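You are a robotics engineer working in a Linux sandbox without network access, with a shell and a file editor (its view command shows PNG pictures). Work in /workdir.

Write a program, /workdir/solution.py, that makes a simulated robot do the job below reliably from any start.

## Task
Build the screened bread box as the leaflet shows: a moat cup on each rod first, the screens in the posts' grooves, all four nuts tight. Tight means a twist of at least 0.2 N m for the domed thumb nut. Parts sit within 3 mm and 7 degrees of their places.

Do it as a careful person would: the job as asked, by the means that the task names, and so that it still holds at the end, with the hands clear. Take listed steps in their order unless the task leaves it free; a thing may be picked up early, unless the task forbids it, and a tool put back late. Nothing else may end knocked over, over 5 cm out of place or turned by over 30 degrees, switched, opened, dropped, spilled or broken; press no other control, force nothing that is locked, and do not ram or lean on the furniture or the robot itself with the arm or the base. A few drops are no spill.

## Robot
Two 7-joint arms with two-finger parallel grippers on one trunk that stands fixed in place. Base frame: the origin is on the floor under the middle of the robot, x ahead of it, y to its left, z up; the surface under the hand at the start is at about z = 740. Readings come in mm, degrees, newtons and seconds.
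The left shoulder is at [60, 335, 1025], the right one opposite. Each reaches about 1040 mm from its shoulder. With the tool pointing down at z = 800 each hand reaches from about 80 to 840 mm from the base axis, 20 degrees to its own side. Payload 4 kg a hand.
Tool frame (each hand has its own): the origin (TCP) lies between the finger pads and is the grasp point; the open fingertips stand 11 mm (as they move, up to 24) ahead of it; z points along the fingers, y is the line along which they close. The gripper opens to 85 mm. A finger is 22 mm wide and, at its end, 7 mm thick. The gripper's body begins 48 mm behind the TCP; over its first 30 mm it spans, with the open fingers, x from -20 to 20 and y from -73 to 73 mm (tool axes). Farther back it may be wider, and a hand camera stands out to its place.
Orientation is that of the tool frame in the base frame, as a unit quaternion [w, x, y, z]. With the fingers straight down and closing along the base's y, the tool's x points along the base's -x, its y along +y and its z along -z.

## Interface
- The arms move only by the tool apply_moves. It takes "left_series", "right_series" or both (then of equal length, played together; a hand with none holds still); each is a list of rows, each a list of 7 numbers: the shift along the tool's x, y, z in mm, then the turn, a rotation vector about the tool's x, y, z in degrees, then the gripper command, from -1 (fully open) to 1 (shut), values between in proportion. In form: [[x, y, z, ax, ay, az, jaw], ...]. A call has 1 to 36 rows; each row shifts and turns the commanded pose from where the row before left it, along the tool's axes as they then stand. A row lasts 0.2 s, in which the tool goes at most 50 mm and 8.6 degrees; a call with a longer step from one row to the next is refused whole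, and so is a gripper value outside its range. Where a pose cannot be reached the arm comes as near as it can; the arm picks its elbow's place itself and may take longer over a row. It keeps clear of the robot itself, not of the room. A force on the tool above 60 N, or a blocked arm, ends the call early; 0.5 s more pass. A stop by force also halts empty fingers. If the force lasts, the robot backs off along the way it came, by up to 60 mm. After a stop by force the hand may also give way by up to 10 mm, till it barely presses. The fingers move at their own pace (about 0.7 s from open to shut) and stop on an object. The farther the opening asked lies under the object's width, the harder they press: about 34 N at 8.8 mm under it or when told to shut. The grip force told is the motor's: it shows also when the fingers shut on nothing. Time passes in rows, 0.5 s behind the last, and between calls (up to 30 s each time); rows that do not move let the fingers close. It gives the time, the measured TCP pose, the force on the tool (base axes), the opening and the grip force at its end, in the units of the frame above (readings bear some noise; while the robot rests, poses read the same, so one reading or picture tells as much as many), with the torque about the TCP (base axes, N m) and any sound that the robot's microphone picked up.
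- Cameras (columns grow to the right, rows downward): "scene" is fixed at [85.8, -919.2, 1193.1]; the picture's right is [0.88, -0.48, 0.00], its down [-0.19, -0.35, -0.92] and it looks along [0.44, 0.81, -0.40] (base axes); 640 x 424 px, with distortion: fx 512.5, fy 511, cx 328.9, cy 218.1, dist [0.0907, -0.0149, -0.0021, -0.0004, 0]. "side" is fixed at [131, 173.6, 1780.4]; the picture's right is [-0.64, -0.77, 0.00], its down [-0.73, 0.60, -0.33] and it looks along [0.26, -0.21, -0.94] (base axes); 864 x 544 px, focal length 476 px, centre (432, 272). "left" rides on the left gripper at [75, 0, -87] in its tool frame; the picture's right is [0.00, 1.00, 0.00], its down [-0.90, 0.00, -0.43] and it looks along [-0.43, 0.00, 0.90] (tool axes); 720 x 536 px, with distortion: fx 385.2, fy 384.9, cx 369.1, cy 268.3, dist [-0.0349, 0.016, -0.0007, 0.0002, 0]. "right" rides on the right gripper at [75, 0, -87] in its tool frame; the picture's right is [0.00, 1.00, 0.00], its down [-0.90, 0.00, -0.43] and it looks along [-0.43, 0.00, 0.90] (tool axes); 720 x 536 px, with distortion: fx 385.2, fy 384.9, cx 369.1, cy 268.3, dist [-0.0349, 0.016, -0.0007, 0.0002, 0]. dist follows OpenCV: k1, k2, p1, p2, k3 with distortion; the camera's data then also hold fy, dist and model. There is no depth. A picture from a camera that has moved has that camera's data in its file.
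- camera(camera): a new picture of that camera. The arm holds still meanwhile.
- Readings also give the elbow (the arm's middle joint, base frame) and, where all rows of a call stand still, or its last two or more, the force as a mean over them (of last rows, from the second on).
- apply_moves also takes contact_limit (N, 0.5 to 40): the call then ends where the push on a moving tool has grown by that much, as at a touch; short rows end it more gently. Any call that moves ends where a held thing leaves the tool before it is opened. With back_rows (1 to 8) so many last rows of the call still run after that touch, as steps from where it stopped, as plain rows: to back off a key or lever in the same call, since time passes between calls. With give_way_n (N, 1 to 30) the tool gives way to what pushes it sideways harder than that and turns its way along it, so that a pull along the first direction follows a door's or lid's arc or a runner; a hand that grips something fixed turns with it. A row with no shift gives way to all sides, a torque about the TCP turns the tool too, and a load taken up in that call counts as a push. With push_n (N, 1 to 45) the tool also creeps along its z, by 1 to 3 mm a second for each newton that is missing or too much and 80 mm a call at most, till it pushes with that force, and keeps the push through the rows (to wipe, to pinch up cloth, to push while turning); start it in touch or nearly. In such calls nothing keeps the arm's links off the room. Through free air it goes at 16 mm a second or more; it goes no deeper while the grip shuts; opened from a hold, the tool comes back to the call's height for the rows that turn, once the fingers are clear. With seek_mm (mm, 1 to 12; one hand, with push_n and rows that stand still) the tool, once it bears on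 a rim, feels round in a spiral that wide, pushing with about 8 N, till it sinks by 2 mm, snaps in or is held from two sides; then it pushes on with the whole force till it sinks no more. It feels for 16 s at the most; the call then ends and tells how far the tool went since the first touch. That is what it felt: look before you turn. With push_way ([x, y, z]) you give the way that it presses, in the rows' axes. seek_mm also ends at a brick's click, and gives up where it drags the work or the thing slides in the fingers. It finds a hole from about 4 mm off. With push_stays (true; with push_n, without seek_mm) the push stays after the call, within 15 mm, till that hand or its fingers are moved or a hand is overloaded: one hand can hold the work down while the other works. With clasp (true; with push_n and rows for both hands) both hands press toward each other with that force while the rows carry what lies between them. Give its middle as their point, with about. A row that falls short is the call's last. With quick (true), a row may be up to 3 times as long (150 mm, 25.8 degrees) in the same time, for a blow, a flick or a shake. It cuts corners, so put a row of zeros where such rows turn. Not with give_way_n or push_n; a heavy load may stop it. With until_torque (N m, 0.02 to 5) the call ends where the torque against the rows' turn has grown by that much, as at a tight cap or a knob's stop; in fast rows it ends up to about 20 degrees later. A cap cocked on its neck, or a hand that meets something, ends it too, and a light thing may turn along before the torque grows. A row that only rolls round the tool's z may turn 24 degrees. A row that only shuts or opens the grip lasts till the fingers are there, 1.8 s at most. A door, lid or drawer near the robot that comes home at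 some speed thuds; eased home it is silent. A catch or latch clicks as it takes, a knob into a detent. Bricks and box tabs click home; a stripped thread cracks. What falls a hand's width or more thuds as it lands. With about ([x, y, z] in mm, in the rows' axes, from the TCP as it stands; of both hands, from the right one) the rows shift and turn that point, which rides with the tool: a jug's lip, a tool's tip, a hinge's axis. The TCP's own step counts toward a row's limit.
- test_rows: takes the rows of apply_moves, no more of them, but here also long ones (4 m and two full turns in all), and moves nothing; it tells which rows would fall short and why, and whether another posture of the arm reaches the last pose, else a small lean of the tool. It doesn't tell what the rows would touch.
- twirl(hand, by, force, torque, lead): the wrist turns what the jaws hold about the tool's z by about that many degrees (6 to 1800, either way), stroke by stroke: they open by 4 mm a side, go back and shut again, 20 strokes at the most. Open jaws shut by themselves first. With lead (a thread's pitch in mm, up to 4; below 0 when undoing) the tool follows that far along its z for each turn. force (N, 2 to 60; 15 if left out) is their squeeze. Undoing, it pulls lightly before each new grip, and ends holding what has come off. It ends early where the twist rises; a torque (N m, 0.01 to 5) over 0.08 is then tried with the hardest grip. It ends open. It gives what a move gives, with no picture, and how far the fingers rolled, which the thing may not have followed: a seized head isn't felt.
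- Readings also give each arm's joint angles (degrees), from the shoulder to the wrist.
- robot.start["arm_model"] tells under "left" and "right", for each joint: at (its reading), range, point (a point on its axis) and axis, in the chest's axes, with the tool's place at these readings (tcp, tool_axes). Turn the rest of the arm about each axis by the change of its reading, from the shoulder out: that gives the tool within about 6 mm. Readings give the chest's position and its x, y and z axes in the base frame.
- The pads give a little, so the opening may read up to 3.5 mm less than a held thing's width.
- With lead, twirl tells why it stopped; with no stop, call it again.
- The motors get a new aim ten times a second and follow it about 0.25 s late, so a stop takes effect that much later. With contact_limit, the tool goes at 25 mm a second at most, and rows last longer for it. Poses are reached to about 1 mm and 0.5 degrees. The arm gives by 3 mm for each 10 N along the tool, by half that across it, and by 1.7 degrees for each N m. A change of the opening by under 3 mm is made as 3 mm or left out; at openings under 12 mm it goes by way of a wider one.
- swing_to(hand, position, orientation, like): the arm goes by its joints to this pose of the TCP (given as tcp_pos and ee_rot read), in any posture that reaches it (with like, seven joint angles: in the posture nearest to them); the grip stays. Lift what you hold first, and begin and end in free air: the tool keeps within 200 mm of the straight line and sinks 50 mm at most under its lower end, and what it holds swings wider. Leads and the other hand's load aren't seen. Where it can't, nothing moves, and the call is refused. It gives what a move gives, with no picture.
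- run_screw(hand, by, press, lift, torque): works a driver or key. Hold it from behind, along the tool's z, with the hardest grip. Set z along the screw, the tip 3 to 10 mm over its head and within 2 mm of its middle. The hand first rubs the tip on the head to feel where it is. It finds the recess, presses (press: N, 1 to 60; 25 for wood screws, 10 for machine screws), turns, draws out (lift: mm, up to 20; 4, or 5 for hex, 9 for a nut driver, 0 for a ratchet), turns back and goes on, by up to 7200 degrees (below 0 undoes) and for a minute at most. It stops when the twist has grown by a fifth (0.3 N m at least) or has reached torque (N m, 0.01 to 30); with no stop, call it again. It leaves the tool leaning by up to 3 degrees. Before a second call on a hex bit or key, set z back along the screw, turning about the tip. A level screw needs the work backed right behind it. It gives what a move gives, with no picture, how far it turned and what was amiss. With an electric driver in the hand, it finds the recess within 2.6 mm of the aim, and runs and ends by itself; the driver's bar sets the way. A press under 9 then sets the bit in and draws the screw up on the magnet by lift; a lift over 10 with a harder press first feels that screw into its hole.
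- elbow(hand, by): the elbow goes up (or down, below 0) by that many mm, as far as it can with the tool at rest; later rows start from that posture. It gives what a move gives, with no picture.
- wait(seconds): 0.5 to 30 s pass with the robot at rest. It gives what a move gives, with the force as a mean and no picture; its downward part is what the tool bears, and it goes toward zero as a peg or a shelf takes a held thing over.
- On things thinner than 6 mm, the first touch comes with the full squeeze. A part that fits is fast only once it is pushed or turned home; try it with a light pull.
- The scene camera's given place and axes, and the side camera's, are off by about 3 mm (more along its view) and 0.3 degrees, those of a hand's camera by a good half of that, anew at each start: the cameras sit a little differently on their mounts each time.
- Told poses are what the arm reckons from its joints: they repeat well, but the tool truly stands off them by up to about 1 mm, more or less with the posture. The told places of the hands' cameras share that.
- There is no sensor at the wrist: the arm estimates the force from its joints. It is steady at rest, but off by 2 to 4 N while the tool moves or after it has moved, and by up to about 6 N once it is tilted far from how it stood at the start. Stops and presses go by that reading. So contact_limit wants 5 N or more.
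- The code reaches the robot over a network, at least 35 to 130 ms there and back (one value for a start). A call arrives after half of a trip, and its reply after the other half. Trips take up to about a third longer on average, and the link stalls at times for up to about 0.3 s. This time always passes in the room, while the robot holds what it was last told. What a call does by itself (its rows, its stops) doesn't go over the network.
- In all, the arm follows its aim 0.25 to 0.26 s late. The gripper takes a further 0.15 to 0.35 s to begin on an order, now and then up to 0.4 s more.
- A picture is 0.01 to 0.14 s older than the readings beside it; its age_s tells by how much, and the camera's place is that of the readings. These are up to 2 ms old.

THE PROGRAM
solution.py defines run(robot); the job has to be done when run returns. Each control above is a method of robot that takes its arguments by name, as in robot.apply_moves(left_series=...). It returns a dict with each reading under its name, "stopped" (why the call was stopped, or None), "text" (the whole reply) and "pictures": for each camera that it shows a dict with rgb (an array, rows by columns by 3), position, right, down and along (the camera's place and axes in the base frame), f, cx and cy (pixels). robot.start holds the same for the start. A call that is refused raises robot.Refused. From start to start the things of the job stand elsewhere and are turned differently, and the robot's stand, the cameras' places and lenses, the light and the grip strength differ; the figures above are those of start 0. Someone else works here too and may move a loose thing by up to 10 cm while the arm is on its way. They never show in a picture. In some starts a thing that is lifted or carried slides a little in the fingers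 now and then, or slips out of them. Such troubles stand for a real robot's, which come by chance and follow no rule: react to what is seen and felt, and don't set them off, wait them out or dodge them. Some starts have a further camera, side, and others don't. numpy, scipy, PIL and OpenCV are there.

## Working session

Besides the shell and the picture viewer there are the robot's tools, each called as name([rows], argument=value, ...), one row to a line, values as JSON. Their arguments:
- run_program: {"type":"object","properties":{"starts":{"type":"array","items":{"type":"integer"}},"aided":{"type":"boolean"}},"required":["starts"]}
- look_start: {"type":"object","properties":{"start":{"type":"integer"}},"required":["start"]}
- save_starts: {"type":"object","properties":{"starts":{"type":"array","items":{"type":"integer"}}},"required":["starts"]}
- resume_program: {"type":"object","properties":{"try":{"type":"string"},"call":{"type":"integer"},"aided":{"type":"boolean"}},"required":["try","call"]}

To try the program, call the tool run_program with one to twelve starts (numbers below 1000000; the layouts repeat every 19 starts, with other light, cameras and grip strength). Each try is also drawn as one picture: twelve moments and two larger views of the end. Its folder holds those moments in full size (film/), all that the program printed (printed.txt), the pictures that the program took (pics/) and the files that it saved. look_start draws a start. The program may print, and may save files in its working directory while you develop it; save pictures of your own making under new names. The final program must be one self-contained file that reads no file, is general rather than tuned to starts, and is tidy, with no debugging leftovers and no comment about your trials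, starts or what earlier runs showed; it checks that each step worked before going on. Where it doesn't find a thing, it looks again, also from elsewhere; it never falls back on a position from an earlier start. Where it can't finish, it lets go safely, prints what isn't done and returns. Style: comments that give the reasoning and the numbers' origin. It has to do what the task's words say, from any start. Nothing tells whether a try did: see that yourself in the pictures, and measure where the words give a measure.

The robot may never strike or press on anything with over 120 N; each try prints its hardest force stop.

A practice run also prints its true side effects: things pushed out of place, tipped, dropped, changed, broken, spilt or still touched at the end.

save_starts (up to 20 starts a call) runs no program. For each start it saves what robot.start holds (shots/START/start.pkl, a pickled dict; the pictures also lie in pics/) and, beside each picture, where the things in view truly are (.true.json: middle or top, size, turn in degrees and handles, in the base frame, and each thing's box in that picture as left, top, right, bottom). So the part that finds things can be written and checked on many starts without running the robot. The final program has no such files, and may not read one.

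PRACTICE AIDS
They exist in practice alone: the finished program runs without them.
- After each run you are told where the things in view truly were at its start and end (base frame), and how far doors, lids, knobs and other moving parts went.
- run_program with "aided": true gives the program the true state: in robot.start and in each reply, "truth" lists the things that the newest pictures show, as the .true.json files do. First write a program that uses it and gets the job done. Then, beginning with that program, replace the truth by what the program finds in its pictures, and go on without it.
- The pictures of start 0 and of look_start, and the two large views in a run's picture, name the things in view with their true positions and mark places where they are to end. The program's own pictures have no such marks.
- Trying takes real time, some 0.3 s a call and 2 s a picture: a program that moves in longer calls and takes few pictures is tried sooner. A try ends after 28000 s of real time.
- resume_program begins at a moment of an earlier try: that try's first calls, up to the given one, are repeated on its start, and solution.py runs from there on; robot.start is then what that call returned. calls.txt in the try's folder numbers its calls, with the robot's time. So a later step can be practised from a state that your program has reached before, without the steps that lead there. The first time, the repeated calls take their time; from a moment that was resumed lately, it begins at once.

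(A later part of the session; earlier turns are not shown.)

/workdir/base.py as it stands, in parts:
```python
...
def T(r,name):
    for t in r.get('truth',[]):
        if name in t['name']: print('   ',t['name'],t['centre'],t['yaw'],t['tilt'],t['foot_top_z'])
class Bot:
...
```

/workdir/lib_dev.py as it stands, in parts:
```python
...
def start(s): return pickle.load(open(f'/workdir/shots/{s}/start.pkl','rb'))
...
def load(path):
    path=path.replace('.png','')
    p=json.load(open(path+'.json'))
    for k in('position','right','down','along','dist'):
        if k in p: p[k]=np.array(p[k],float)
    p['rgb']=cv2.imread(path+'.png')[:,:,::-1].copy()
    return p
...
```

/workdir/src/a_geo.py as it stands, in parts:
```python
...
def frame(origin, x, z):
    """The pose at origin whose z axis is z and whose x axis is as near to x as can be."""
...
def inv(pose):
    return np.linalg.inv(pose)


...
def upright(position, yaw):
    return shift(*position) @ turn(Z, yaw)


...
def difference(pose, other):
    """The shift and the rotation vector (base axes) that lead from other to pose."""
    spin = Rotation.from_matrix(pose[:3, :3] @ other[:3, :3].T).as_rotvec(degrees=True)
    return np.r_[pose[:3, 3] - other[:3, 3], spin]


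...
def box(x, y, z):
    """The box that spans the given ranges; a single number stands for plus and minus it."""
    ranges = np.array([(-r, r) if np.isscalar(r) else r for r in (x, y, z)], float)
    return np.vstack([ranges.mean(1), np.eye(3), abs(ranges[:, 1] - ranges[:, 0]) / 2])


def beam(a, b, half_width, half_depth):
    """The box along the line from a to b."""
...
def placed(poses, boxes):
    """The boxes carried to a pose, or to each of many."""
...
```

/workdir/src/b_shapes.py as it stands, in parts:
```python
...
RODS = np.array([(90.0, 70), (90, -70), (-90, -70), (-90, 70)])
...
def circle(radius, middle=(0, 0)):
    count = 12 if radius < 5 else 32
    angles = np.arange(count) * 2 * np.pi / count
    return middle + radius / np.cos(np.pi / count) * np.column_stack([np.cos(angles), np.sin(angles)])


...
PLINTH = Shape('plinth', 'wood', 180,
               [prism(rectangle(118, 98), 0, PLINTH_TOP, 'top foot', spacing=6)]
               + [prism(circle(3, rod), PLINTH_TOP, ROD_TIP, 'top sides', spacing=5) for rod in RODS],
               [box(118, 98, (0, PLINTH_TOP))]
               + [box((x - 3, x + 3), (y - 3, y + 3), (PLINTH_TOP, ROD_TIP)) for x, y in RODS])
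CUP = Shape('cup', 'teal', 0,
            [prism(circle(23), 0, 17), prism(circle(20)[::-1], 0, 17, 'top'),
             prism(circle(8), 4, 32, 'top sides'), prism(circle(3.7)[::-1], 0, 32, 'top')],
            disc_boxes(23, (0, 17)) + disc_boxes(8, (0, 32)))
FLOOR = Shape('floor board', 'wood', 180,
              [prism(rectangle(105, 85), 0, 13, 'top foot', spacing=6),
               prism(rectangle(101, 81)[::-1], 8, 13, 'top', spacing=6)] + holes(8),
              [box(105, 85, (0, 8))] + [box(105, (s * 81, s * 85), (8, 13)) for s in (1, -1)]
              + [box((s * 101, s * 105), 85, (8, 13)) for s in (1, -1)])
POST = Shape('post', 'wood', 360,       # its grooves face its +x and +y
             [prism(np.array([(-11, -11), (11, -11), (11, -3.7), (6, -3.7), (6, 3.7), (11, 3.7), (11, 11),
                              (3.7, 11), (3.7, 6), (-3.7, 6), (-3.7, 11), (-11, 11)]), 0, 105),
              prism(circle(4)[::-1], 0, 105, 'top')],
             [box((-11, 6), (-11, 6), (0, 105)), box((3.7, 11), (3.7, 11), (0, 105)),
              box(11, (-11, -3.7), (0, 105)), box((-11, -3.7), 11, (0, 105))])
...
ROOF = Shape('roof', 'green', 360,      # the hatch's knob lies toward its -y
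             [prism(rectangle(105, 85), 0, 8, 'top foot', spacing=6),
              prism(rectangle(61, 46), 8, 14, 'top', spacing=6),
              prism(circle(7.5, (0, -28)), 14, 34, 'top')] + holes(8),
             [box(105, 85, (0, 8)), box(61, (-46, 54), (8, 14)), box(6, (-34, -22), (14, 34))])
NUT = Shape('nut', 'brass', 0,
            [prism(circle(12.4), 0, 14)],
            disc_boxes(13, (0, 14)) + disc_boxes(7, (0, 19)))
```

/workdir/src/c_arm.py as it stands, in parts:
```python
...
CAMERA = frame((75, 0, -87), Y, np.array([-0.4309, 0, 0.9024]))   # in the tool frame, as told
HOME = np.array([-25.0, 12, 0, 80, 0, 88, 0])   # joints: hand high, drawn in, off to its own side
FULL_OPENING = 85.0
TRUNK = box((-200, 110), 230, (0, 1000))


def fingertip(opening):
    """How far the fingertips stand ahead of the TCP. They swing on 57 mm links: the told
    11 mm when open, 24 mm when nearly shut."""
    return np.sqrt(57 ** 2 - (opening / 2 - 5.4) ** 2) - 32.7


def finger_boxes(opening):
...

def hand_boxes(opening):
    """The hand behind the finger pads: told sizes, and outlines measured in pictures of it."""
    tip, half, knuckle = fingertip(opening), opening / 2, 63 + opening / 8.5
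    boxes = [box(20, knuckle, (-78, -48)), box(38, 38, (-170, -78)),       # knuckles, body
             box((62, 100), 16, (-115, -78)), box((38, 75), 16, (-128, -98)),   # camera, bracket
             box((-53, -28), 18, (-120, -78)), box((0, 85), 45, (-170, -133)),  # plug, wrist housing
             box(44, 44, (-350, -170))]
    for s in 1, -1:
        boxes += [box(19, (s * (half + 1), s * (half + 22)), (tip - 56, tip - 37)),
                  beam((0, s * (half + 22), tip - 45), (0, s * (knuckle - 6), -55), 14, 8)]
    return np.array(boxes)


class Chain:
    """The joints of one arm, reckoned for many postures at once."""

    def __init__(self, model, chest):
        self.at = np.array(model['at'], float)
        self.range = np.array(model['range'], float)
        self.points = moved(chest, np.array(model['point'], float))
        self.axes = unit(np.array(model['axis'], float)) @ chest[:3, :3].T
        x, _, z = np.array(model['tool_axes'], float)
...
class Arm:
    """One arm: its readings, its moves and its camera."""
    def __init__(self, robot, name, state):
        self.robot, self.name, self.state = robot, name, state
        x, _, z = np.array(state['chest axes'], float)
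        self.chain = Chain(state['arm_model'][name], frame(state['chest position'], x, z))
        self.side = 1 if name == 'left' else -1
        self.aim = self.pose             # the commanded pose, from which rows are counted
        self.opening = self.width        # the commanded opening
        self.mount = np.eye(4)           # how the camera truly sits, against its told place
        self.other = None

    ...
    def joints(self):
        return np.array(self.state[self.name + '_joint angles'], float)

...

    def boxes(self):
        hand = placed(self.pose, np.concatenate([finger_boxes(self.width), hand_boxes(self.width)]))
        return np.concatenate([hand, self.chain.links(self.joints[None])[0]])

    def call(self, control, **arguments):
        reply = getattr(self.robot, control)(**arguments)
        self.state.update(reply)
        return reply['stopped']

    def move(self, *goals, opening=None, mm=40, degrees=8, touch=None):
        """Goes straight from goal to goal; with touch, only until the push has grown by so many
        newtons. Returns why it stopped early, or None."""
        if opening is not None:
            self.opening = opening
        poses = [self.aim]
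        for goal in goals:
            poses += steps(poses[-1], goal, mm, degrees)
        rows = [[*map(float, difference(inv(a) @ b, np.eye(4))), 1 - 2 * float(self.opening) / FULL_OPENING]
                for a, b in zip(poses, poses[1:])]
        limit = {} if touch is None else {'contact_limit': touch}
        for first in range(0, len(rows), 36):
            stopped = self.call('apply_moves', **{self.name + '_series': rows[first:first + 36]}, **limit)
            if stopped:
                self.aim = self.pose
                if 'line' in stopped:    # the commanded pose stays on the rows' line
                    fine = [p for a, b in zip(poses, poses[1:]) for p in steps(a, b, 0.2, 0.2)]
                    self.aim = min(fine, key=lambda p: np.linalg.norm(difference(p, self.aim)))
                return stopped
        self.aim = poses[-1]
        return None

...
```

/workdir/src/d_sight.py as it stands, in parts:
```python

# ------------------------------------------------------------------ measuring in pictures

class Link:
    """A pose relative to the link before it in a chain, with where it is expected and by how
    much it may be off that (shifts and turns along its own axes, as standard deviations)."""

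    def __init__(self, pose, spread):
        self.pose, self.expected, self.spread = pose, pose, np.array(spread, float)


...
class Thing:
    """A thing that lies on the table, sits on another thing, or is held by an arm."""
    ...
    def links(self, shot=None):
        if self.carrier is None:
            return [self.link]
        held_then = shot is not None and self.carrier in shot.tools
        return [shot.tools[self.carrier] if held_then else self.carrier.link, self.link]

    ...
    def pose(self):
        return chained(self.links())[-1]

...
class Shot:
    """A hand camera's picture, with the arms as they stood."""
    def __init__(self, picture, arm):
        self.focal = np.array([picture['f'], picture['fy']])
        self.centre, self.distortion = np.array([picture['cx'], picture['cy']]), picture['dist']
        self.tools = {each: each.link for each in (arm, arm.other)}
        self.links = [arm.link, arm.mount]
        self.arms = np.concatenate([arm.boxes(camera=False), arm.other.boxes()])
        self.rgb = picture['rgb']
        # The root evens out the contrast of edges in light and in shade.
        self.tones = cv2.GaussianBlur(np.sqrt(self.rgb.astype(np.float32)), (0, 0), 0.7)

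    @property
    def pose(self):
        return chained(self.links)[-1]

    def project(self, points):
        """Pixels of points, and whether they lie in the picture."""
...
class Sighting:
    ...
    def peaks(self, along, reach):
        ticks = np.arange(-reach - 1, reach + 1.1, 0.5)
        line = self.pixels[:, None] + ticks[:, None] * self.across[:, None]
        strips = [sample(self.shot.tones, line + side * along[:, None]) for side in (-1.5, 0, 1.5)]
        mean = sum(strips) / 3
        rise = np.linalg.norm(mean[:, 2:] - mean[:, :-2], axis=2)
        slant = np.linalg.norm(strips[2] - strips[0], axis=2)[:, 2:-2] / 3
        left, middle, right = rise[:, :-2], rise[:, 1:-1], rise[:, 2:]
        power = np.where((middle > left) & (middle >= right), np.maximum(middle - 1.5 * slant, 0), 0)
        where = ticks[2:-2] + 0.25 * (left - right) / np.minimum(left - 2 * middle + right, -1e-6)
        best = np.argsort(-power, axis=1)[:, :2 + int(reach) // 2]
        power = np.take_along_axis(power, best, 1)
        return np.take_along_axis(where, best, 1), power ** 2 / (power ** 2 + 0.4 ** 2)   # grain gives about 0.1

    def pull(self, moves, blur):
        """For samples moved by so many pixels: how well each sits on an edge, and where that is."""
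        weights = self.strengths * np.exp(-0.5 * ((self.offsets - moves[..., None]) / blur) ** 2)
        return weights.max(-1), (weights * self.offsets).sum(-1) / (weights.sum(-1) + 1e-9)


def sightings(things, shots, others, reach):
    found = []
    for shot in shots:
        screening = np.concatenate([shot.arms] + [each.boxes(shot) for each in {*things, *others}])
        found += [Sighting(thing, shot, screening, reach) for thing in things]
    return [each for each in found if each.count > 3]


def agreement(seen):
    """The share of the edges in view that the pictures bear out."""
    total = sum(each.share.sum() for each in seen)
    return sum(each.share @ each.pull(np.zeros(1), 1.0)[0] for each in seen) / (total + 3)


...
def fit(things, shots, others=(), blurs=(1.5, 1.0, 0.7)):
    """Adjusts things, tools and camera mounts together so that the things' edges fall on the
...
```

```bash
cd /workdir && python - <<'E'
s=open('src/c_arm.py').read()
old=s[s.index("def hand_boxes"):s.index("class Chain")]
new='''def linkage_boxes(opening):
    """Knuckles and finger links: told sizes, and outlines measured in pictures of the hand."""
    tip, half, knuckle = fingertip(opening), opening / 2, 63 + opening / 8.5
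    boxes = [box(20, knuckle, (-78, -48))]
    for s in 1, -1:
        boxes += [box(19, (s * (half + 1), s * (half + 22)), (tip - 56, tip - 37)),
                  beam((0, s * (half + 22), tip - 45), (0, s * (knuckle - 6), -55), 14, 8)]
    return np.array(boxes)


BODY = np.array([box(38, 38, (-170, -78)), box(44, 44, (-350, -170)),               # gripper, wrist
                 box((62, 100), 16, (-115, -78)), box((38, 75), 16, (-128, -98)),   # camera, bracket
                 box((-53, -28), 18, (-120, -78)), box((0, 85), 45, (-170, -133))])  # plug, housing


def hand_boxes(opening):
    return np.concatenate([finger_boxes(opening), linkage_boxes(opening), BODY])


'''
s=s.replace(old,new)
s=s.replace('''        self.mount = np.eye(4)           # how the camera truly sits, against its told place
''','''        self.link = Link(self.pose, TOOL_SPREAD)     # the true pose, as far as pictures tell it
        self.mount = Link(CAMERA, MOUNT_SPREAD)
''')
old=s[s.index("    def boxes(self)"):s.index("    def move(")]
new='''    def boxes(self):
        return np.concatenate([placed(self.link.pose, hand_boxes(self.width)),
                               self.chain.links(self.joints[None])[0]])

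    def call(self, control, **arguments):
        reply = getattr(self.robot, control)(**arguments)
        self.state.update(reply)
        self.link = Link(self.pose, TOOL_SPREAD)
        return reply['stopped']

    def look(self):
        picture = self.robot.camera(camera=self.name)['pictures'][self.name]
        # The camera's place is told more finely than the tool's.
        told = frame(picture['position'], picture['right'], picture['along'])
        self.link.pose = self.link.expected = told @ inv(CAMERA)
        return Shot(picture, self)

'''
s=s.replace(old,new)
s=s.replace("FULL_OPENING = 85.0\n","""FULL_OPENING = 85.0
TOOL_SPREAD = [0.5] * 3 + [0.06] * 3     # told: up to about 1 mm off, changing with the posture
MOUNT_SPREAD = [2.0] * 3 + [0.25] * 3    # told: a good half of 3 mm and 0.3 degrees
""")
open('src/c_arm.py','w').write(s)
s=open('src/d_sight.py').read()
s=s.replace("np.concatenate([arm.boxes(camera=False), arm.other.boxes()])","np.concatenate([placed(arm.link.pose, hand_boxes(arm.width)[:-len(BODY)]), arm.other.boxes()])")
open('src/d_sight.py','w').write(s)
E
cat > dev.py <<'E'
import glob,pickle,json,time,sys,os
for _f in sorted(glob.glob('/workdir/src/*.py')): exec(compile(open(_f).read(),_f,'exec'))
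np.set_printoptions(suppress=True,linewidth=170,precision=2)
KIND={'bread box plinth':PLINTH,'rimmed floor board':FLOOR,'green roof board':ROOF,'moat cup':CUP,'grooved post':POST,'long fly screen':LONG_SCREEN,'short fly screen':SHORT_SCREEN,'domed thumb nut':NUT}
class Fake:
    class Refused(Exception): pass
    def camera(s,camera): return s.reply
def replay(run,model_from=None):
    """yields (index, arms, shot, truth) for each camera call of a logged run"""
    d=f'/workdir/runs/{run}'; L=pickle.load(open(d+'/log.pkl','rb'))
    st=dict(L[0][2])
    if 'arm_model' not in st: st['arm_model']=pickle.load(open('/workdir/shots/0/start.pkl','rb'))['arm_model']
    fk=Fake(); arms={n:Arm(fk,n,st) for n in('left','right')}
    arms['left'].other,arms['right'].other=arms['right'],arms['left']
    files={c:[f for f in sorted(glob.glob(f'{d}/pics/*_{c}.png'),key=lambda f:int(f.split('/')[-1].split('_')[0])) if '/000_' not in f] for c in arms}
    for i,(n,k,r) in enumerate(L):
        if n=='camera':
            c=k['camera']
            if c not in arms: continue
            f=files[c].pop(0); p=dict(r['pictures'][c]); p['rgb']=cv2.imread(f)[:,:,::-1].copy()
            fk.reply={'pictures':{c:p}}; sh=arms[c].look(); sh.file=f; sh.arm=arms[c]; sh.i=i
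            yield i,arms,sh,r.get('truth',[])
        elif 'refused' not in r and i:
            st.update(r)
            for c,a in arms.items():
                if k.get('hand')==c or c+'_series' in k: a.link=Link(a.pose,TOOL_SPREAD)
def true_things(truths):
    T=[]
    for t in truths:
        sh=KIND[t['name']]; p=np.array([*t['centre'][:2],t['foot_top_z'][0]])
        if any(o.shape is sh and np.linalg.norm(o.pose[:3,3]-p)<12 for o in T): continue
        th=Thing(sh,upright(p,t['yaw']),[20,20,.3,.1,.1,10 if sh.period else .01]); th.true=th.pose; T.append(th)
    return T
def draw(shot,seen,scale=2,box_=None):
    im=cv2.resize(shot.rgb[:,:,::-1],None,fx=scale,fy=scale,interpolation=cv2.INTER_CUBIC)
    for s in seen:
        if s.shot is not shot: continue
        m=s.pull(np.zeros(1),1.0)[0]
        for p,w in zip(s.pixels,m):
            cv2.circle(im,tuple(np.round(((p+.5)*scale-.5)*8).astype(int).tolist()),8,(0,255,0) if w>.4 else (0,0,255),-1,cv2.LINE_AA,3)
    if box_ is not None:
        x0,y0,x1,y1=[int(v*scale) for v in box_]; im=im[max(y0,0):y1,max(x0,0):x1]
    return im
def draw_boxes(shot,boxes,im,scale=2,col=(255,0,255)):
    for b in boxes:
        for ax in range(3):
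            o=[a for a in range(3) if a!=ax]
            for s1 in(1,-1):
                for s2 in(1,-1):
                    P=b[0]+s1*b[1+o[0]]*b[4,o[0]]+s2*b[1+o[1]]*b[4,o[1]]+np.linspace(-1,1,12)[:,None]*b[1+ax]*b[4,ax]
                    px,ok=shot.project(P)
                    for j in range(11):
                        if ok[j] and ok[j+1]: cv2.line(im,tuple((px[j]*scale).astype(int).tolist()),tuple((px[j+1]*scale).astype(int).tolist()),col,1,cv2.LINE_AA)
    return im
SURVEYS=[r.split('/')[-1] for r in sorted(glob.glob('/workdir/runs/01[89]_*'))]
def survey_data(run):
    R=list(replay(run)); return R[0][1],[r[2] for r in R],true_things([t for r in R for t in r[3]])
E
cat > t.py <<'E'
from dev import *
arms,shots,T=survey_data(SURVEYS[0])
t=time.time(); seen=fit(T,shots,blurs=(4,3,2,1.5,1,.7)); print(time.time()-t)
for th in T: print(th.shape.name,difference(th.pose,th.true),round(agreement([s for s in seen if s.thing is th]),2))
for a in arms.values(): print(difference(inv(CAMERA)@a.mount.pose,np.eye(4)))
for s in shots: print(difference(s.links[0].pose,s.links[0].expected))
cv2.imwrite('v1.png',np.vstack([draw(shots[1],seen,2,(0,0,720,400)),draw(shots[6],seen,2,(0,0,720,400))]))
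E
python t.py
```

```text
5.278692960739136
plinth [ 0.45  0.82 -1.08  0.01  0.1  -0.11] 0.63
floor board [ 0.14 -0.04  0.38  0.09 -0.08 -0.13] 0.6
roof [-0.38 -0.72  0.33 -0.14 -0.06 -0.39] 0.57
cup [-0.46  0.14 -0.31  0.01 -0.01  0.  ] 0.61
post [-0.24 -0.15  0.22 -0.01 -0.04 -0.11] 0.61
cup [-1.24 -0.57 -0.24  0.01  0.01 -0.  ] 0.6
post [ 0.21 -0.03  0.27 -0.1  -0.02  0.47] 0.59
cup [-0.85 -0.68 -0.05  0.02 -0.04 -0.  ] 0.62
post [-0.6  -0.56 -0.02 -0.05 -0.03 -0.61] 0.6
cup [-1.15 -0.83 -0.11  0.02 -0.01 -0.  ] 0.57
post [-0.99 -0.96 -0.04 -0.02  0.06 -0.87] 0.66
long screen [ 0.48 -0.01  0.22 -0.02  0.19  0.28] 0.65
long screen [ 0.49  0.35  0.27 -0.    0.31  0.24] 0.63
short screen [ 1.1   0.63 -0.03 -0.01  0.03  0.2 ] 0.67
short screen [ 1.16  0.78  0.16  0.01 -0.02  0.22] 0.63
nut [-0.75 -0.46  0.04  0.   -0.   -0.  ] 0.45
[ 1.32 -1.19  1.97  0.01 -0.    0.21]
[ 0.55 -0.66 -1.49  0.03  0.06  0.05]
[ 0.14 -0.24  0.03  0.02 -0.03 -0.06]
[-0.55  0.46  0.31 -0.09 -0.07 -0.01]
[ 0.2  -0.17  0.19 -0.01 -0.03  0.02]
[-0.16  0.45  0.21 -0.11 -0.02  0.06]
[-0.   -0.42 -0.55  0.02 -0.02 -0.02]
[ 0.05 -0.23 -0.39  0.01 -0.04 -0.03]
[-0.01 -0.4   0.21  0.    0.02 -0.01]
[ 0.03  0.51  0.17 -0.03  0.01 -0.05]
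[ 0.08 -0.05  0.09  0.03 -0.01  0.  ]
[-0.21  0.39  0.01 -0.04 -0.   -0.  ]
[ 0.36 -0.37 -0.11  0.05 -0.    0.02]
[ 0.08  0.08 -0.22  0.05  0.03  0.05]
```

View /workdir/v1.png

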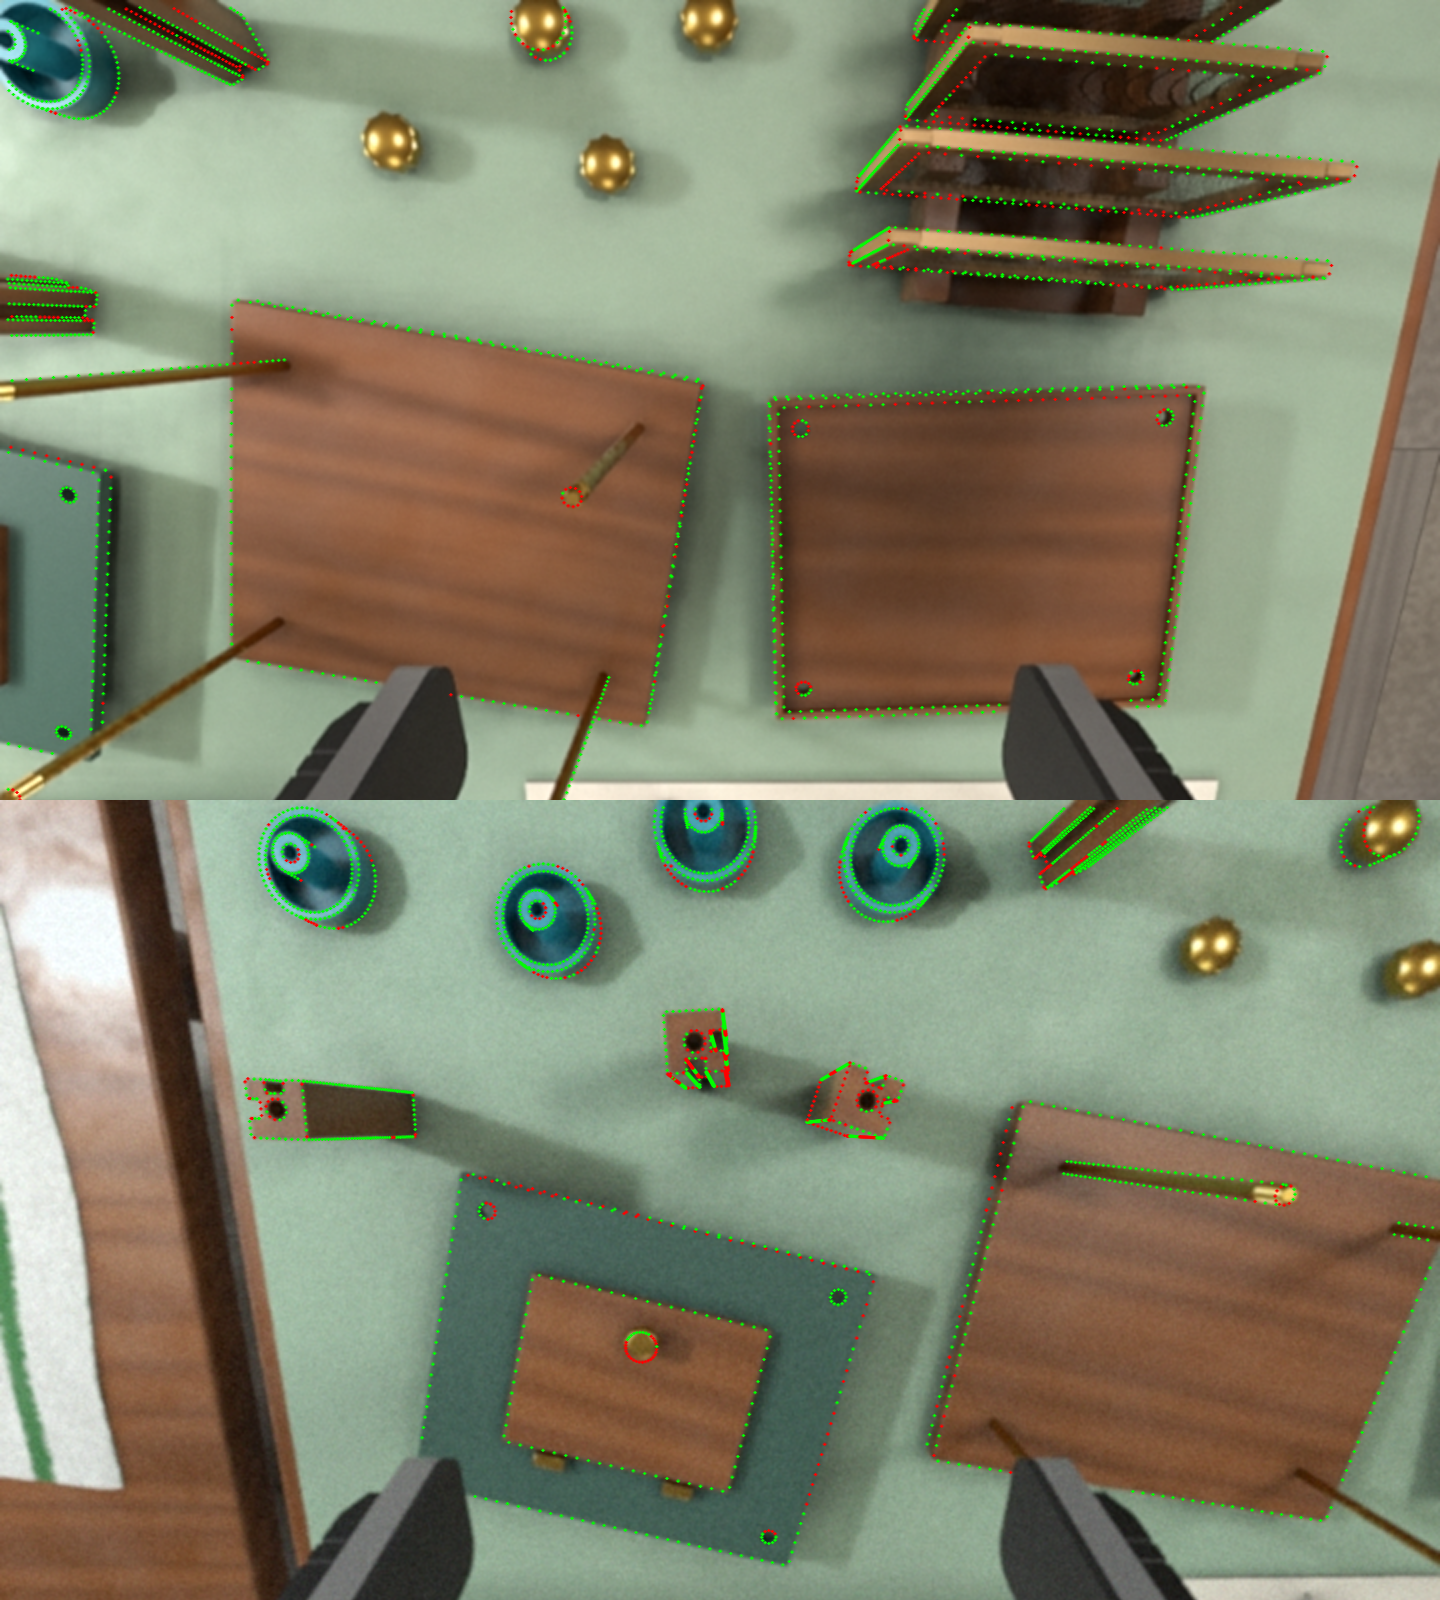

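```bash
cd /workdir && sed -i 's/+ \[box((x - 3, x + 3), (y - 3, y + 3), (PLINTH_TOP, ROD_TIP)) for x, y in RODS\])/+ [box((x - 2, x + 2), (y - 2, y + 2), (PLINTH_TOP, ROD_TIP)) for x, y in RODS])/' src/b_shapes.py && cat > calib.py <<'E'
from dev import *
from collections import defaultdict
def key(shape,e):
    p,w,n1,n2,fl=e
    vert=abs(w[2])>.9
    c=np.zeros(2)
    if shape in(PLINTH,FLOOR,ROOF):
        for r in list(RODS)+([np.array([0,-28.])] if shape is ROOF else []):
            if np.linalg.norm(p[:2]-r)<8: c=r
    q=np.r_[p[:2]-c,p[2]]
    rnd=shape in(CUP,NUT) or c.any() or (shape is POST and np.linalg.norm(q[:2])<4.5)
    ax=lambda n:'r' if rnd and abs(n[2])<.5 else 'xyz'[np.argmax(abs(n))]
    return (shape.name,ax(n1),round(q@n1,1) if not(rnd and vert) else 0,ax(n2),round(q@n2,1),'side' if vert else '')
def collect(seen,G,blur=1.3):
    for s in seen:
        m,t=s.pull(np.zeros(1),blur); sl=s.slopes[s.thing.link][:,:3]
        E=s.thing.shape.edges[s.index]
        for e,mm,tt,g,sh in zip(E,m,t,sl,s.share):
            G[key(s.thing.shape,e)].append((mm,tt,g@e[2],g@e[3],sh,e[4,0]))
def report(G):
    for k in sorted(G,key=str):
        A=np.array(G[k]); 
        if len(A)<30: continue
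        w=A[:,0]*A[:,4]; J=A[:,2:4] if not A[0,5] else (A[:,2:3]+A[:,3:4])/2
        d=np.zeros(J.shape[1])
        for _ in range(5):
            ww=w/(1+((A[:,1]-J@d)/.5)**2); d=np.linalg.solve((J.T*ww)@J+np.eye(len(d))*.5,(J.T*ww)@A[:,1])
        print(k,len(A),'match %.2f'%A[:,0].mean(),'d',d,'px %.2f'%np.median(abs(A[:,1]-J@d)[A[:,0]>.2]))
if __name__=='__main__':
    G=defaultdict(list)
    for run in SURVEYS[::2]:
        arms,shots,T=survey_data(run)
        seen=fit(T,shots,blurs=(4,2.5,1.5,1,.7))
        collect(sightings(T,shots,[],5),G)
        D=np.array([difference(t.pose,t.true) for t in T])
        print(run,'mean',D.mean(0),'sd',D.std(0)[[0,1,2,5]],'plinth z',[round(d[2],2) for d,t in zip(D,T) if t.shape is PLINTH])
    report(G)
E
python calib.py
```

```text
018_start20 mean [-0.15 -0.19  0.   -0.01  0.02 -0.06] sd [0.72 0.53 0.33 0.35] plinth z [np.float64(-1.05)]
018_start22 mean [ 0.68 -0.58 -0.01 -0.01  0.   -0.11] sd [0.54 0.34 0.29 0.51] plinth z [np.float64(-0.85)]
018_start25 mean [ 0.19 -0.21  0.    0.   -0.01  0.05] sd [0.48 0.47 0.33 0.32] plinth z [np.float64(-0.81)]
018_start27 mean [ 0.35 -0.6  -0.01  0.   -0.02  0.09] sd [0.63 0.8  0.28 0.26] plinth z [np.float64(-0.48)]
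018_start29 mean [ 1.4   0.98 -0.    0.03 -0.03 -0.04] sd [0.48 0.36 0.47 0.25] plinth z [np.float64(-1.11)]
019_start23 mean [ 0.31  0.26 -0.    0.03 -0.   -0.03] sd [0.3  0.91 0.49 0.41] plinth z [np.float64(-0.59)]
019_start33 mean [ 0.22 -0.14 -0.   -0.    0.02 -0.18] sd [0.64 0.53 0.39 0.32] plinth z [np.float64(-1.24)]
019_start35 mean [ 0.35 -0.14  0.    0.02 -0.01  0.05] sd [0.51 0.46 0.4  0.21] plinth z [np.float64(-1.01)]
019_start37 mean [-0.8  -0.75  0.    0.01  0.02 -0.07] sd [0.48 0.34 0.33 0.3 ] plinth z [np.float64(-0.99)]
('cup', 'r', 0, 'r', np.float64(23.0), 'side') 2493 match 0.60 d [-0.21] px 0.18
('cup', 'r', 0, 'r', np.float64(8.0), 'side') 2059 match 0.79 d [0.11] px 0.20
('cup', 'z', np.float64(0.0), 'r', np.float64(23.0), '') 5544 match 0.64 d [ 0.01 -0.3 ] px 0.17
('cup', 'z', np.float64(17.0), 'r', np.float64(-20.0), '') 10768 match 0.84 d [-0.52  0.24] px 0.16
('cup', 'z', np.float64(17.0), 'r', np.float64(23.0), '') 10739 match 0.72 d [-0.58 -0.06] px 0.15
('cup', 'z', np.float64(32.0), 'r', np.float64(-3.7), '') 1979 match 0.78 d [0.42 0.71] px 0.19
('cup', 'z', np.float64(32.0), 'r', np.float64(8.0), '') 5272 match 0.87 d [0.45 0.21] px 0.15
('floor board', 'z', np.float64(0.0), 'x', np.float64(105.0), '') 1722 match 0.66 d [-0.01 -0.15] px 0.21
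('floor board', 'z', np.float64(0.0), 'y', np.float64(85.0), '') 1369 match 0.76 d [ 0.24 -0.18] px 0.19
('floor board', 'z', np.float64(13.0), 'x', np.float64(-101.0), '') 3210 match 0.72 d [-0.49 -0.46] px 0.17
('floor board', 'z', np.float64(13.0), 'x', np.float64(105.0), '') 3312 match 0.69 d [-0.3   0.16] px 0.22
('floor board', 'z', np.float64(13.0), 'y', np.float64(-81.0), '') 4055 match 0.57 d [-0.4  -0.37] px 0.17
('floor board', 'z', np.float64(13.0), 'y', np.float64(85.0), '') 4133 match 0.72 d [-0.45  0.09] px 0.20
('floor board', 'z', np.float64(8.0), 'r', np.float64(-4.0), '') 2899 match 0.67 d [0.26 0.59] px 0.31
('long screen', 'x', np.float64(83.0), 'y', np.float64(3.0), 'side') 4009 match 0.81 d [-0.19  0.12] px 0.23
('long screen', 'y', np.float64(3.0), 'x', np.float64(-73.0), 'side') 2867 match 0.53 d [0.02 0.79] px 0.31
('long screen', 'y', np.float64(3.0), 'x', np.float64(83.0), 'side') 3837 match 0.80 d [ 0.11 -0.05] px 0.21
('long screen', 'y', np.float64(3.0), 'z', np.float64(-94.0), '') 2176 match 0.67 d [-0.26  0.89] px 0.31
('long screen', 'y', np.float64(3.0), 'z', np.float64(10.0), '') 2482 match 0.70 d [0.03 0.11] px 0.26
('long screen', 'z', np.float64(0.0), 'x', np.float64(83.0), '') 223 match 0.30 d [-0.36 -0.57] px 0.33
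('long screen', 'z', np.float64(0.0), 'y', np.float64(3.0), '') 4230 match 0.53 d [-0.41 -0.31] px 0.30
('long screen', 'z', np.float64(104.0), 'x', np.float64(83.0), '') 360 match 0.20 d [-0.5   0.03] px 0.47
('long screen', 'z', np.float64(104.0), 'y', np.float64(3.0), '') 7534 match 0.86 d [0.04 0.01] px 0.20
('nut', 'r', 0, 'r', np.float64(12.4), 'side') 452 match 0.67 d [-0.21] px 0.37
('nut', 'z', np.float64(0.0), 'r', np.float64(12.4), '') 908 match 0.35 d [ 0.81 -0.68] px 0.50
('nut', 'z', np.float64(14.0), 'r', np.float64(12.4), '') 1980 match 0.66 d [ 0.28 -0.4 ] px 0.33
('plinth', 'r', 0, 'r', np.float64(3.0), 'side') 15994 match 0.76 d [-0.49] px 0.27
('plinth', 'z', np.float64(0.0), 'x', np.float64(118.0), '') 1580 match 0.49 d [ 0.36 -0.8 ] px 0.35
('plinth', 'z', np.float64(0.0), 'y', np.float64(98.0), '') 1963 match 0.57 d [ 0.52 -0.71] px 0.35
('plinth', 'z', np.float64(16.0), 'x', np.float64(118.0), '') 4887 match 0.75 d [-0.13 -0.16] px 0.24
('plinth', 'z', np.float64(16.0), 'y', np.float64(98.0), '') 6001 match 0.75 d [-0.28 -0.14] px 0.22
('plinth', 'z', np.float64(181.0), 'r', np.float64(3.0), '') 1874 match 0.43 d [ 0.38 -0.18] px 0.37
('post', 'x', np.float64(-3.7), 'y', np.float64(11.0), 'side') 3738 match 0.77 d [ 0.29 -0.04] px 0.19
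('post', 'x', np.float64(-3.7), 'y', np.float64(6.0), 'side') 924 match 0.59 d [-0.11 -0.1 ] px 0.34
('post', 'x', np.float64(11.0), 'y', np.float64(-3.7), 'side') 4381 match 0.77 d [-0.01  0.21] px 0.19
('post', 'x', np.float64(11.0), 'y', np.float64(11.0), 'side') 11378 match 0.72 d [-0.3  -0.19] px 0.18
('post', 'x', np.float64(6.0), 'y', np.float64(-3.7), 'side') 1650 match 0.64 d [ 0.01 -0.11] px 0.28
('post', 'y', np.float64(-3.7), 'x', np.float64(11.0), 'side') 4517 match 0.72 d [ 0.25 -0.1 ] px 0.19
('post', 'y', np.float64(-3.7), 'x', np.float64(6.0), 'side') 1662 match 0.63 d [-0.04  0.22] px 0.38
('post', 'y', np.float64(11.0), 'x', np.float64(-3.7), 'side') 3812 match 0.75 d [-0.05  0.22] px 0.19
('post', 'y', np.float64(11.0), 'x', np.float64(11.0), 'side') 11956 match 0.74 d [-0.23 -0.28] px 0.21
('post', 'y', np.float64(6.0), 'x', np.float64(-3.7), 'side') 1249 match 0.61 d [-0.  -0.1] px 0.40
('post', 'z', np.float64(0.0), 'x', np.float64(-3.7), '') 128 match 0.16 d [ 0.06 -0.03] px 0.26
('post', 'z', np.float64(0.0), 'x', np.float64(11.0), '') 1524 match 0.62 d [-0.07 -0.16] px 0.20
('post', 'z', np.float64(0.0), 'x', np.float64(6.0), '') 153 match 0.37 d [-0.34  0.06] px 0.18
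('post', 'z', np.float64(0.0), 'y', np.float64(-3.7), '') 175 match 0.19 d [-0.32  0.  ] px 0.27
('post', 'z', np.float64(0.0), 'y', np.float64(11.0), '') 1558 match 0.64 d [-0.15 -0.17] px 0.22
('post', 'z', np.float64(0.0), 'y', np.float64(6.0), '') 100 match 0.44 d [-0.23 -0.14] px 0.17
('post', 'z', np.float64(105.0), 'r', np.float64(-4.0), '') 1930 match 0.69 d [0.01 0.71] px 0.26
('post', 'z', np.float64(105.0), 'x', np.float64(-3.7), '') 645 match 0.60 d [-0.04  0.23] px 0.21
('post', 'z', np.float64(105.0), 'x', np.float64(11.0), '') 2418 match 0.64 d [-0.19 -0.08] px 0.23
('post', 'z', np.float64(105.0), 'x', np.float64(6.0), '') 483 match 0.66 d [-0.05  0.04] px 0.21
('post', 'z', np.float64(105.0), 'y', np.float64(-3.7), '') 647 match 0.63 d [0.03 0.21] px 0.22
('post', 'z', np.float64(105.0), 'y', np.float64(11.0), '') 2436 match 0.67 d [-0.11 -0.09] px 0.25
('post', 'z', np.float64(105.0), 'y', np.float64(6.0), '') 483 match 0.64 d [-0.14  0.07] px 0.22
('roof', 'z', np.float64(0.0), 'x', np.float64(105.0), '') 1335 match 0.53 d [ 0.23 -0.11] px 0.23
('roof', 'z', np.float64(0.0), 'y', np.float64(85.0), '') 1291 match 0.74 d [-1.17  0.41] px 0.16
('roof', 'z', np.float64(14.0), 'x', np.float64(61.0), '') 1769 match 0.87 d [-0.29  0.12] px 0.19
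('roof', 'z', np.float64(14.0), 'y', np.float64(46.0), '') 2314 match 0.85 d [0.08 0.04] px 0.25
('roof', 'z', np.float64(34.0), 'r', np.float64(7.5), '') 1843 match 0.27 d [-2.22 -0.35] px 0.31
('roof', 'z', np.float64(8.0), 'r', np.float64(-4.0), '') 2621 match 0.68 d [0.16 0.6 ] px 0.30
('roof', 'z', np.float64(8.0), 'x', np.float64(105.0), '') 3092 match 0.72 d [-0.32  0.39] px 0.17
('roof', 'z', np.float64(8.0), 'y', np.float64(85.0), '') 3794 match 0.65 d [-0.38  0.49] px 0.19
('short screen', 'x', np.float64(63.0), 'y', np.float64(3.0), 'side') 2990 match 0.81 d [-0.16  0.18] px 0.20
('short screen', 'y', np.float64(3.0), 'x', np.float64(-53.0), 'side') 2032 match 0.51 d [-0.01  0.64] px 0.29
('short screen', 'y', np.float64(3.0), 'x', np.float64(63.0), 'side') 3049 match 0.81 d [0.06 0.04] px 0.20
('short screen', 'y', np.float64(3.0), 'z', np.float64(-94.0), '') 1220 match 0.67 d [-0.18  0.66] px 0.24
('short screen', 'y', np.float64(3.0), 'z', np.float64(10.0), '') 1180 match 0.71 d [0.03 0.  ] px 0.21
('short screen', 'z', np.float64(0.0), 'x', np.float64(63.0), '') 194 match 0.45 d [-0.28 -0.43] px 0.33
('short screen', 'z', np.float64(0.0), 'y', np.float64(3.0), '') 2145 match 0.54 d [-0.13 -0.25] px 0.26
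('short screen', 'z', np.float64(104.0), 'x', np.float64(63.0), '') 247 match 0.21 d [-0.35  0.11] px 0.43
('short screen', 'z', np.float64(104.0), 'y', np.float64(3.0), '') 3935 match 0.85 d [ 0.1  -0.02] px 0.21
```

```bash
cd /workdir && python - <<'E'
s=open('src/d_sight.py').read()
s=s.replace('''        # The root evens out the contrast of edges in light and in shade.
        self.tones = cv2.GaussianBlur(np.sqrt(self.rgb.astype(np.float32)), (0, 0), 0.7)
''','''        self.tones = cv2.GaussianBlur((self.rgb.astype(np.float32) / 255) ** GAMMA, (0, 0), 0.6)
''')
s=s.replace('''        best = np.argsort(-power''','''        power *= 8 / GAMMA * (mean[:, 2:-2].mean(2) + 0.003) ** (0.5 / GAMMA - 1)
        best = np.argsort(-power''')
s=s.replace("class Link:","GAMMA = 1.0\n\n\nclass Link:")
open('src/d_sight.py','w').write(s)
E
cat > t.py <<'E'
import dev,calib
from calib import *
for g in 1.0,2.2:
    dev.GAMMA=g
    G=defaultdict(list)
    for run in SURVEYS[::4]:
        arms,shots,T=survey_data(run)
        seen=fit(T,shots,blurs=(4,2.5,1.5,1,.7))
        collect(sightings(T,shots,[],5),G)
    print('gamma',g)
    report({k:v for k,v in G.items() if 'r' in k or k[0] in('roof','floor board','plinth') or (k[0]=='long screen' and k[2]==104) or (k[0]=='post' and k[2]==11 and k[4]==11)})
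E
python t.py | sed 's/np.float64//g'
```

```text
gamma 1.0
('cup', 'r', 0, 'r', (23.0), 'side') 1184 match 0.61 d [-0.23] px 0.18
('cup', 'r', 0, 'r', (8.0), 'side') 983 match 0.79 d [0.02] px 0.17
('cup', 'z', (0.0), 'r', (23.0), '') 2690 match 0.65 d [-0.01 -0.26] px 0.17
('cup', 'z', (17.0), 'r', (-20.0), '') 5077 match 0.86 d [-0.48  0.2 ] px 0.11
('cup', 'z', (17.0), 'r', (23.0), '') 5027 match 0.76 d [-0.51 -0.08] px 0.12
('cup', 'z', (32.0), 'r', (-3.7), '') 928 match 0.84 d [0.42 0.56] px 0.13
('cup', 'z', (32.0), 'r', (8.0), '') 2463 match 0.88 d [0.44 0.13] px 0.11
('floor board', 'z', (0.0), 'x', (105.0), '') 1023 match 0.69 d [-0.09 -0.11] px 0.22
('floor board', 'z', (0.0), 'y', (85.0), '') 643 match 0.83 d [ 0.05 -0.08] px 0.17
('floor board', 'z', (13.0), 'x', (-101.0), '') 1908 match 0.76 d [-0.56 -0.51] px 0.16
('floor board', 'z', (13.0), 'x', (105.0), '') 1964 match 0.75 d [-0.36  0.15] px 0.20
('floor board', 'z', (13.0), 'y', (-81.0), '') 2240 match 0.65 d [-0.6  -0.41] px 0.17
('floor board', 'z', (13.0), 'y', (85.0), '') 2278 match 0.77 d [-0.61  0.16] px 0.17
('floor board', 'z', (8.0), 'r', (-4.0), '') 1641 match 0.78 d [0.05 0.48] px 0.26
('long screen', 'z', (104.0), 'x', (83.0), '') 194 match 0.21 d [-0.79 -0.01] px 0.41
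('long screen', 'z', (104.0), 'y', (3.0), '') 4016 match 0.88 d [ 0.07 -0.09] px 0.18
('nut', 'r', 0, 'r', (12.4), 'side') 229 match 0.64 d [-0.] px 0.37
('nut', 'z', (0.0), 'r', (12.4), '') 465 match 0.39 d [ 0.67 -0.45] px 0.40
('nut', 'z', (14.0), 'r', (12.4), '') 990 match 0.65 d [ 0.41 -0.33] px 0.34
('plinth', 'r', 0, 'r', (3.0), 'side') 8984 match 0.80 d [-0.36] px 0.21
('plinth', 'z', (0.0), 'x', (118.0), '') 839 match 0.48 d [ 0.83 -0.78] px 0.32
('plinth', 'z', (0.0), 'y', (98.0), '') 1047 match 0.60 d [ 0.51 -0.55] px 0.39
('plinth', 'z', (16.0), 'x', (118.0), '') 2671 match 0.76 d [ 0.06 -0.27] px 0.25
('plinth', 'z', (16.0), 'y', (98.0), '') 3384 match 0.76 d [-0.15 -0.23] px 0.22
('plinth', 'z', (181.0), 'r', (3.0), '') 1127 match 0.45 d [ 0.44 -0.19] px 0.33
('post', 'x', (11.0), 'y', (11.0), 'side') 5770 match 0.74 d [-0.27 -0.13] px 0.15
('post', 'y', (11.0), 'x', (11.0), 'side') 6299 match 0.76 d [-0.22 -0.23] px 0.18
('post', 'z', (105.0), 'r', (-4.0), '') 967 match 0.80 d [-0.02  0.56] px 0.20
('roof', 'z', (0.0), 'x', (105.0), '') 741 match 0.55 d [ 0.42 -0.2 ] px 0.18
('roof', 'z', (0.0), 'y', (85.0), '') 558 match 0.75 d [-1.73  0.47] px 0.14
('roof', 'z', (14.0), 'x', (61.0), '') 972 match 0.89 d [-0.18 -0.01] px 0.18
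('roof', 'z', (14.0), 'y', (46.0), '') 1278 match 0.86 d [ 0.17 -0.08] px 0.25
('roof', 'z', (34.0), 'r', (7.5), '') 981 match 0.30 d [-2.06 -0.35] px 0.34
('roof', 'z', (8.0), 'r', (-4.0), '') 1453 match 0.74 d [0.1  0.48] px 0.21
('roof', 'z', (8.0), 'x', (105.0), '') 1744 match 0.75 d [-0.21  0.34] px 0.16
('roof', 'z', (8.0), 'y', (85.0), '') 2069 match 0.66 d [-0.46  0.51] px 0.18
gamma 2.2
('cup', 'r', 0, 'r', (23.0), 'side') 1185 match 0.60 d [-0.32] px 0.17
('cup', 'r', 0, 'r', (8.0), 'side') 984 match 0.70 d [-0.2] px 0.20
('cup', 'z', (0.0), 'r', (23.0), '') 2694 match 0.61 d [ 0.14 -0.22] px 0.17
('cup', 'z', (17.0), 'r', (-20.0), '') 5075 match 0.88 d [-0.42  0.03] px 0.09
('cup', 'z', (17.0), 'r', (23.0), '') 5025 match 0.76 d [-0.31 -0.16] px 0.11
('cup', 'z', (32.0), 'r', (-3.7), '') 928 match 0.92 d [0.47 0.24] px 0.09
('cup', 'z', (32.0), 'r', (8.0), '') 2462 match 0.88 d [ 0.46 -0.08] px 0.09
('floor board', 'z', (0.0), 'x', (105.0), '') 1023 match 0.66 d [-0.15 -0.12] px 0.25
('floor board', 'z', (0.0), 'y', (85.0), '') 643 match 0.81 d [ 0.06 -0.04] px 0.17
('floor board', 'z', (13.0), 'x', (-101.0), '') 1907 match 0.74 d [-0.57 -0.63] px 0.16
('floor board', 'z', (13.0), 'x', (105.0), '') 1966 match 0.76 d [-0.32  0.09] px 0.19
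('floor board', 'z', (13.0), 'y', (-81.0), '') 2239 match 0.64 d [-0.45 -0.47] px 0.22
('floor board', 'z', (13.0), 'y', (85.0), '') 2273 match 0.76 d [-0.41  0.14] px 0.17
('floor board', 'z', (8.0), 'r', (-4.0), '') 1641 match 0.83 d [-0.08  0.26] px 0.25
('long screen', 'z', (104.0), 'x', (83.0), '') 194 match 0.21 d [-0.51 -0.1 ] px 0.41
('long screen', 'z', (104.0), 'y', (3.0), '') 4028 match 0.86 d [ 0.1  -0.23] px 0.16
('nut', 'r', 0, 'r', (12.4), 'side') 229 match 0.61 d [0.19] px 0.31
('nut', 'z', (0.0), 'r', (12.4), '') 465 match 0.37 d [ 0.55 -0.32] px 0.48
('nut', 'z', (14.0), 'r', (12.4), '') 990 match 0.60 d [ 0.4 -0.2] px 0.33
('plinth', 'r', 0, 'r', (3.0), 'side') 8973 match 0.81 d [-0.2] px 0.17
('plinth', 'z', (0.0), 'x', (118.0), '') 838 match 0.46 d [-0.56 -0.61] px 0.29
('plinth', 'z', (0.0), 'y', (98.0), '') 1048 match 0.58 d [-0.42 -0.53] px 0.30
('plinth', 'z', (16.0), 'x', (118.0), '') 2699 match 0.73 d [ 0.11 -0.32] px 0.25
('plinth', 'z', (16.0), 'y', (98.0), '') 3398 match 0.75 d [-0.15 -0.26] px 0.24
('plinth', 'z', (181.0), 'r', (3.0), '') 1123 match 0.44 d [ 0.27 -0.17] px 0.33
('post', 'x', (11.0), 'y', (11.0), 'side') 5804 match 0.73 d [-0.14 -0.07] px 0.14
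('post', 'y', (11.0), 'x', (11.0), 'side') 6307 match 0.76 d [-0.14 -0.08] px 0.16
('post', 'z', (105.0), 'r', (-4.0), '') 968 match 0.91 d [0.02 0.28] px 0.17
('roof', 'z', (0.0), 'x', (105.0), '') 742 match 0.51 d [ 0.37 -0.13] px 0.19
('roof', 'z', (0.0), 'y', (85.0), '') 558 match 0.74 d [-1.55  0.47] px 0.15
('roof', 'z', (14.0), 'x', (61.0), '') 972 match 0.88 d [-0.07 -0.25] px 0.19
('roof', 'z', (14.0), 'y', (46.0), '') 1278 match 0.86 d [ 0.15 -0.27] px 0.24
('roof', 'z', (34.0), 'r', (7.5), '') 980 match 0.30 d [-1.94 -0.36] px 0.40
('roof', 'z', (8.0), 'r', (-4.0), '') 1453 match 0.77 d [0.04 0.22] px 0.17
('roof', 'z', (8.0), 'x', (105.0), '') 1745 match 0.74 d [-0.04  0.3 ] px 0.16
('roof', 'z', (8.0), 'y', (85.0), '') 2065 match 0.64 d [-0.22  0.5 ] px 0.18
```

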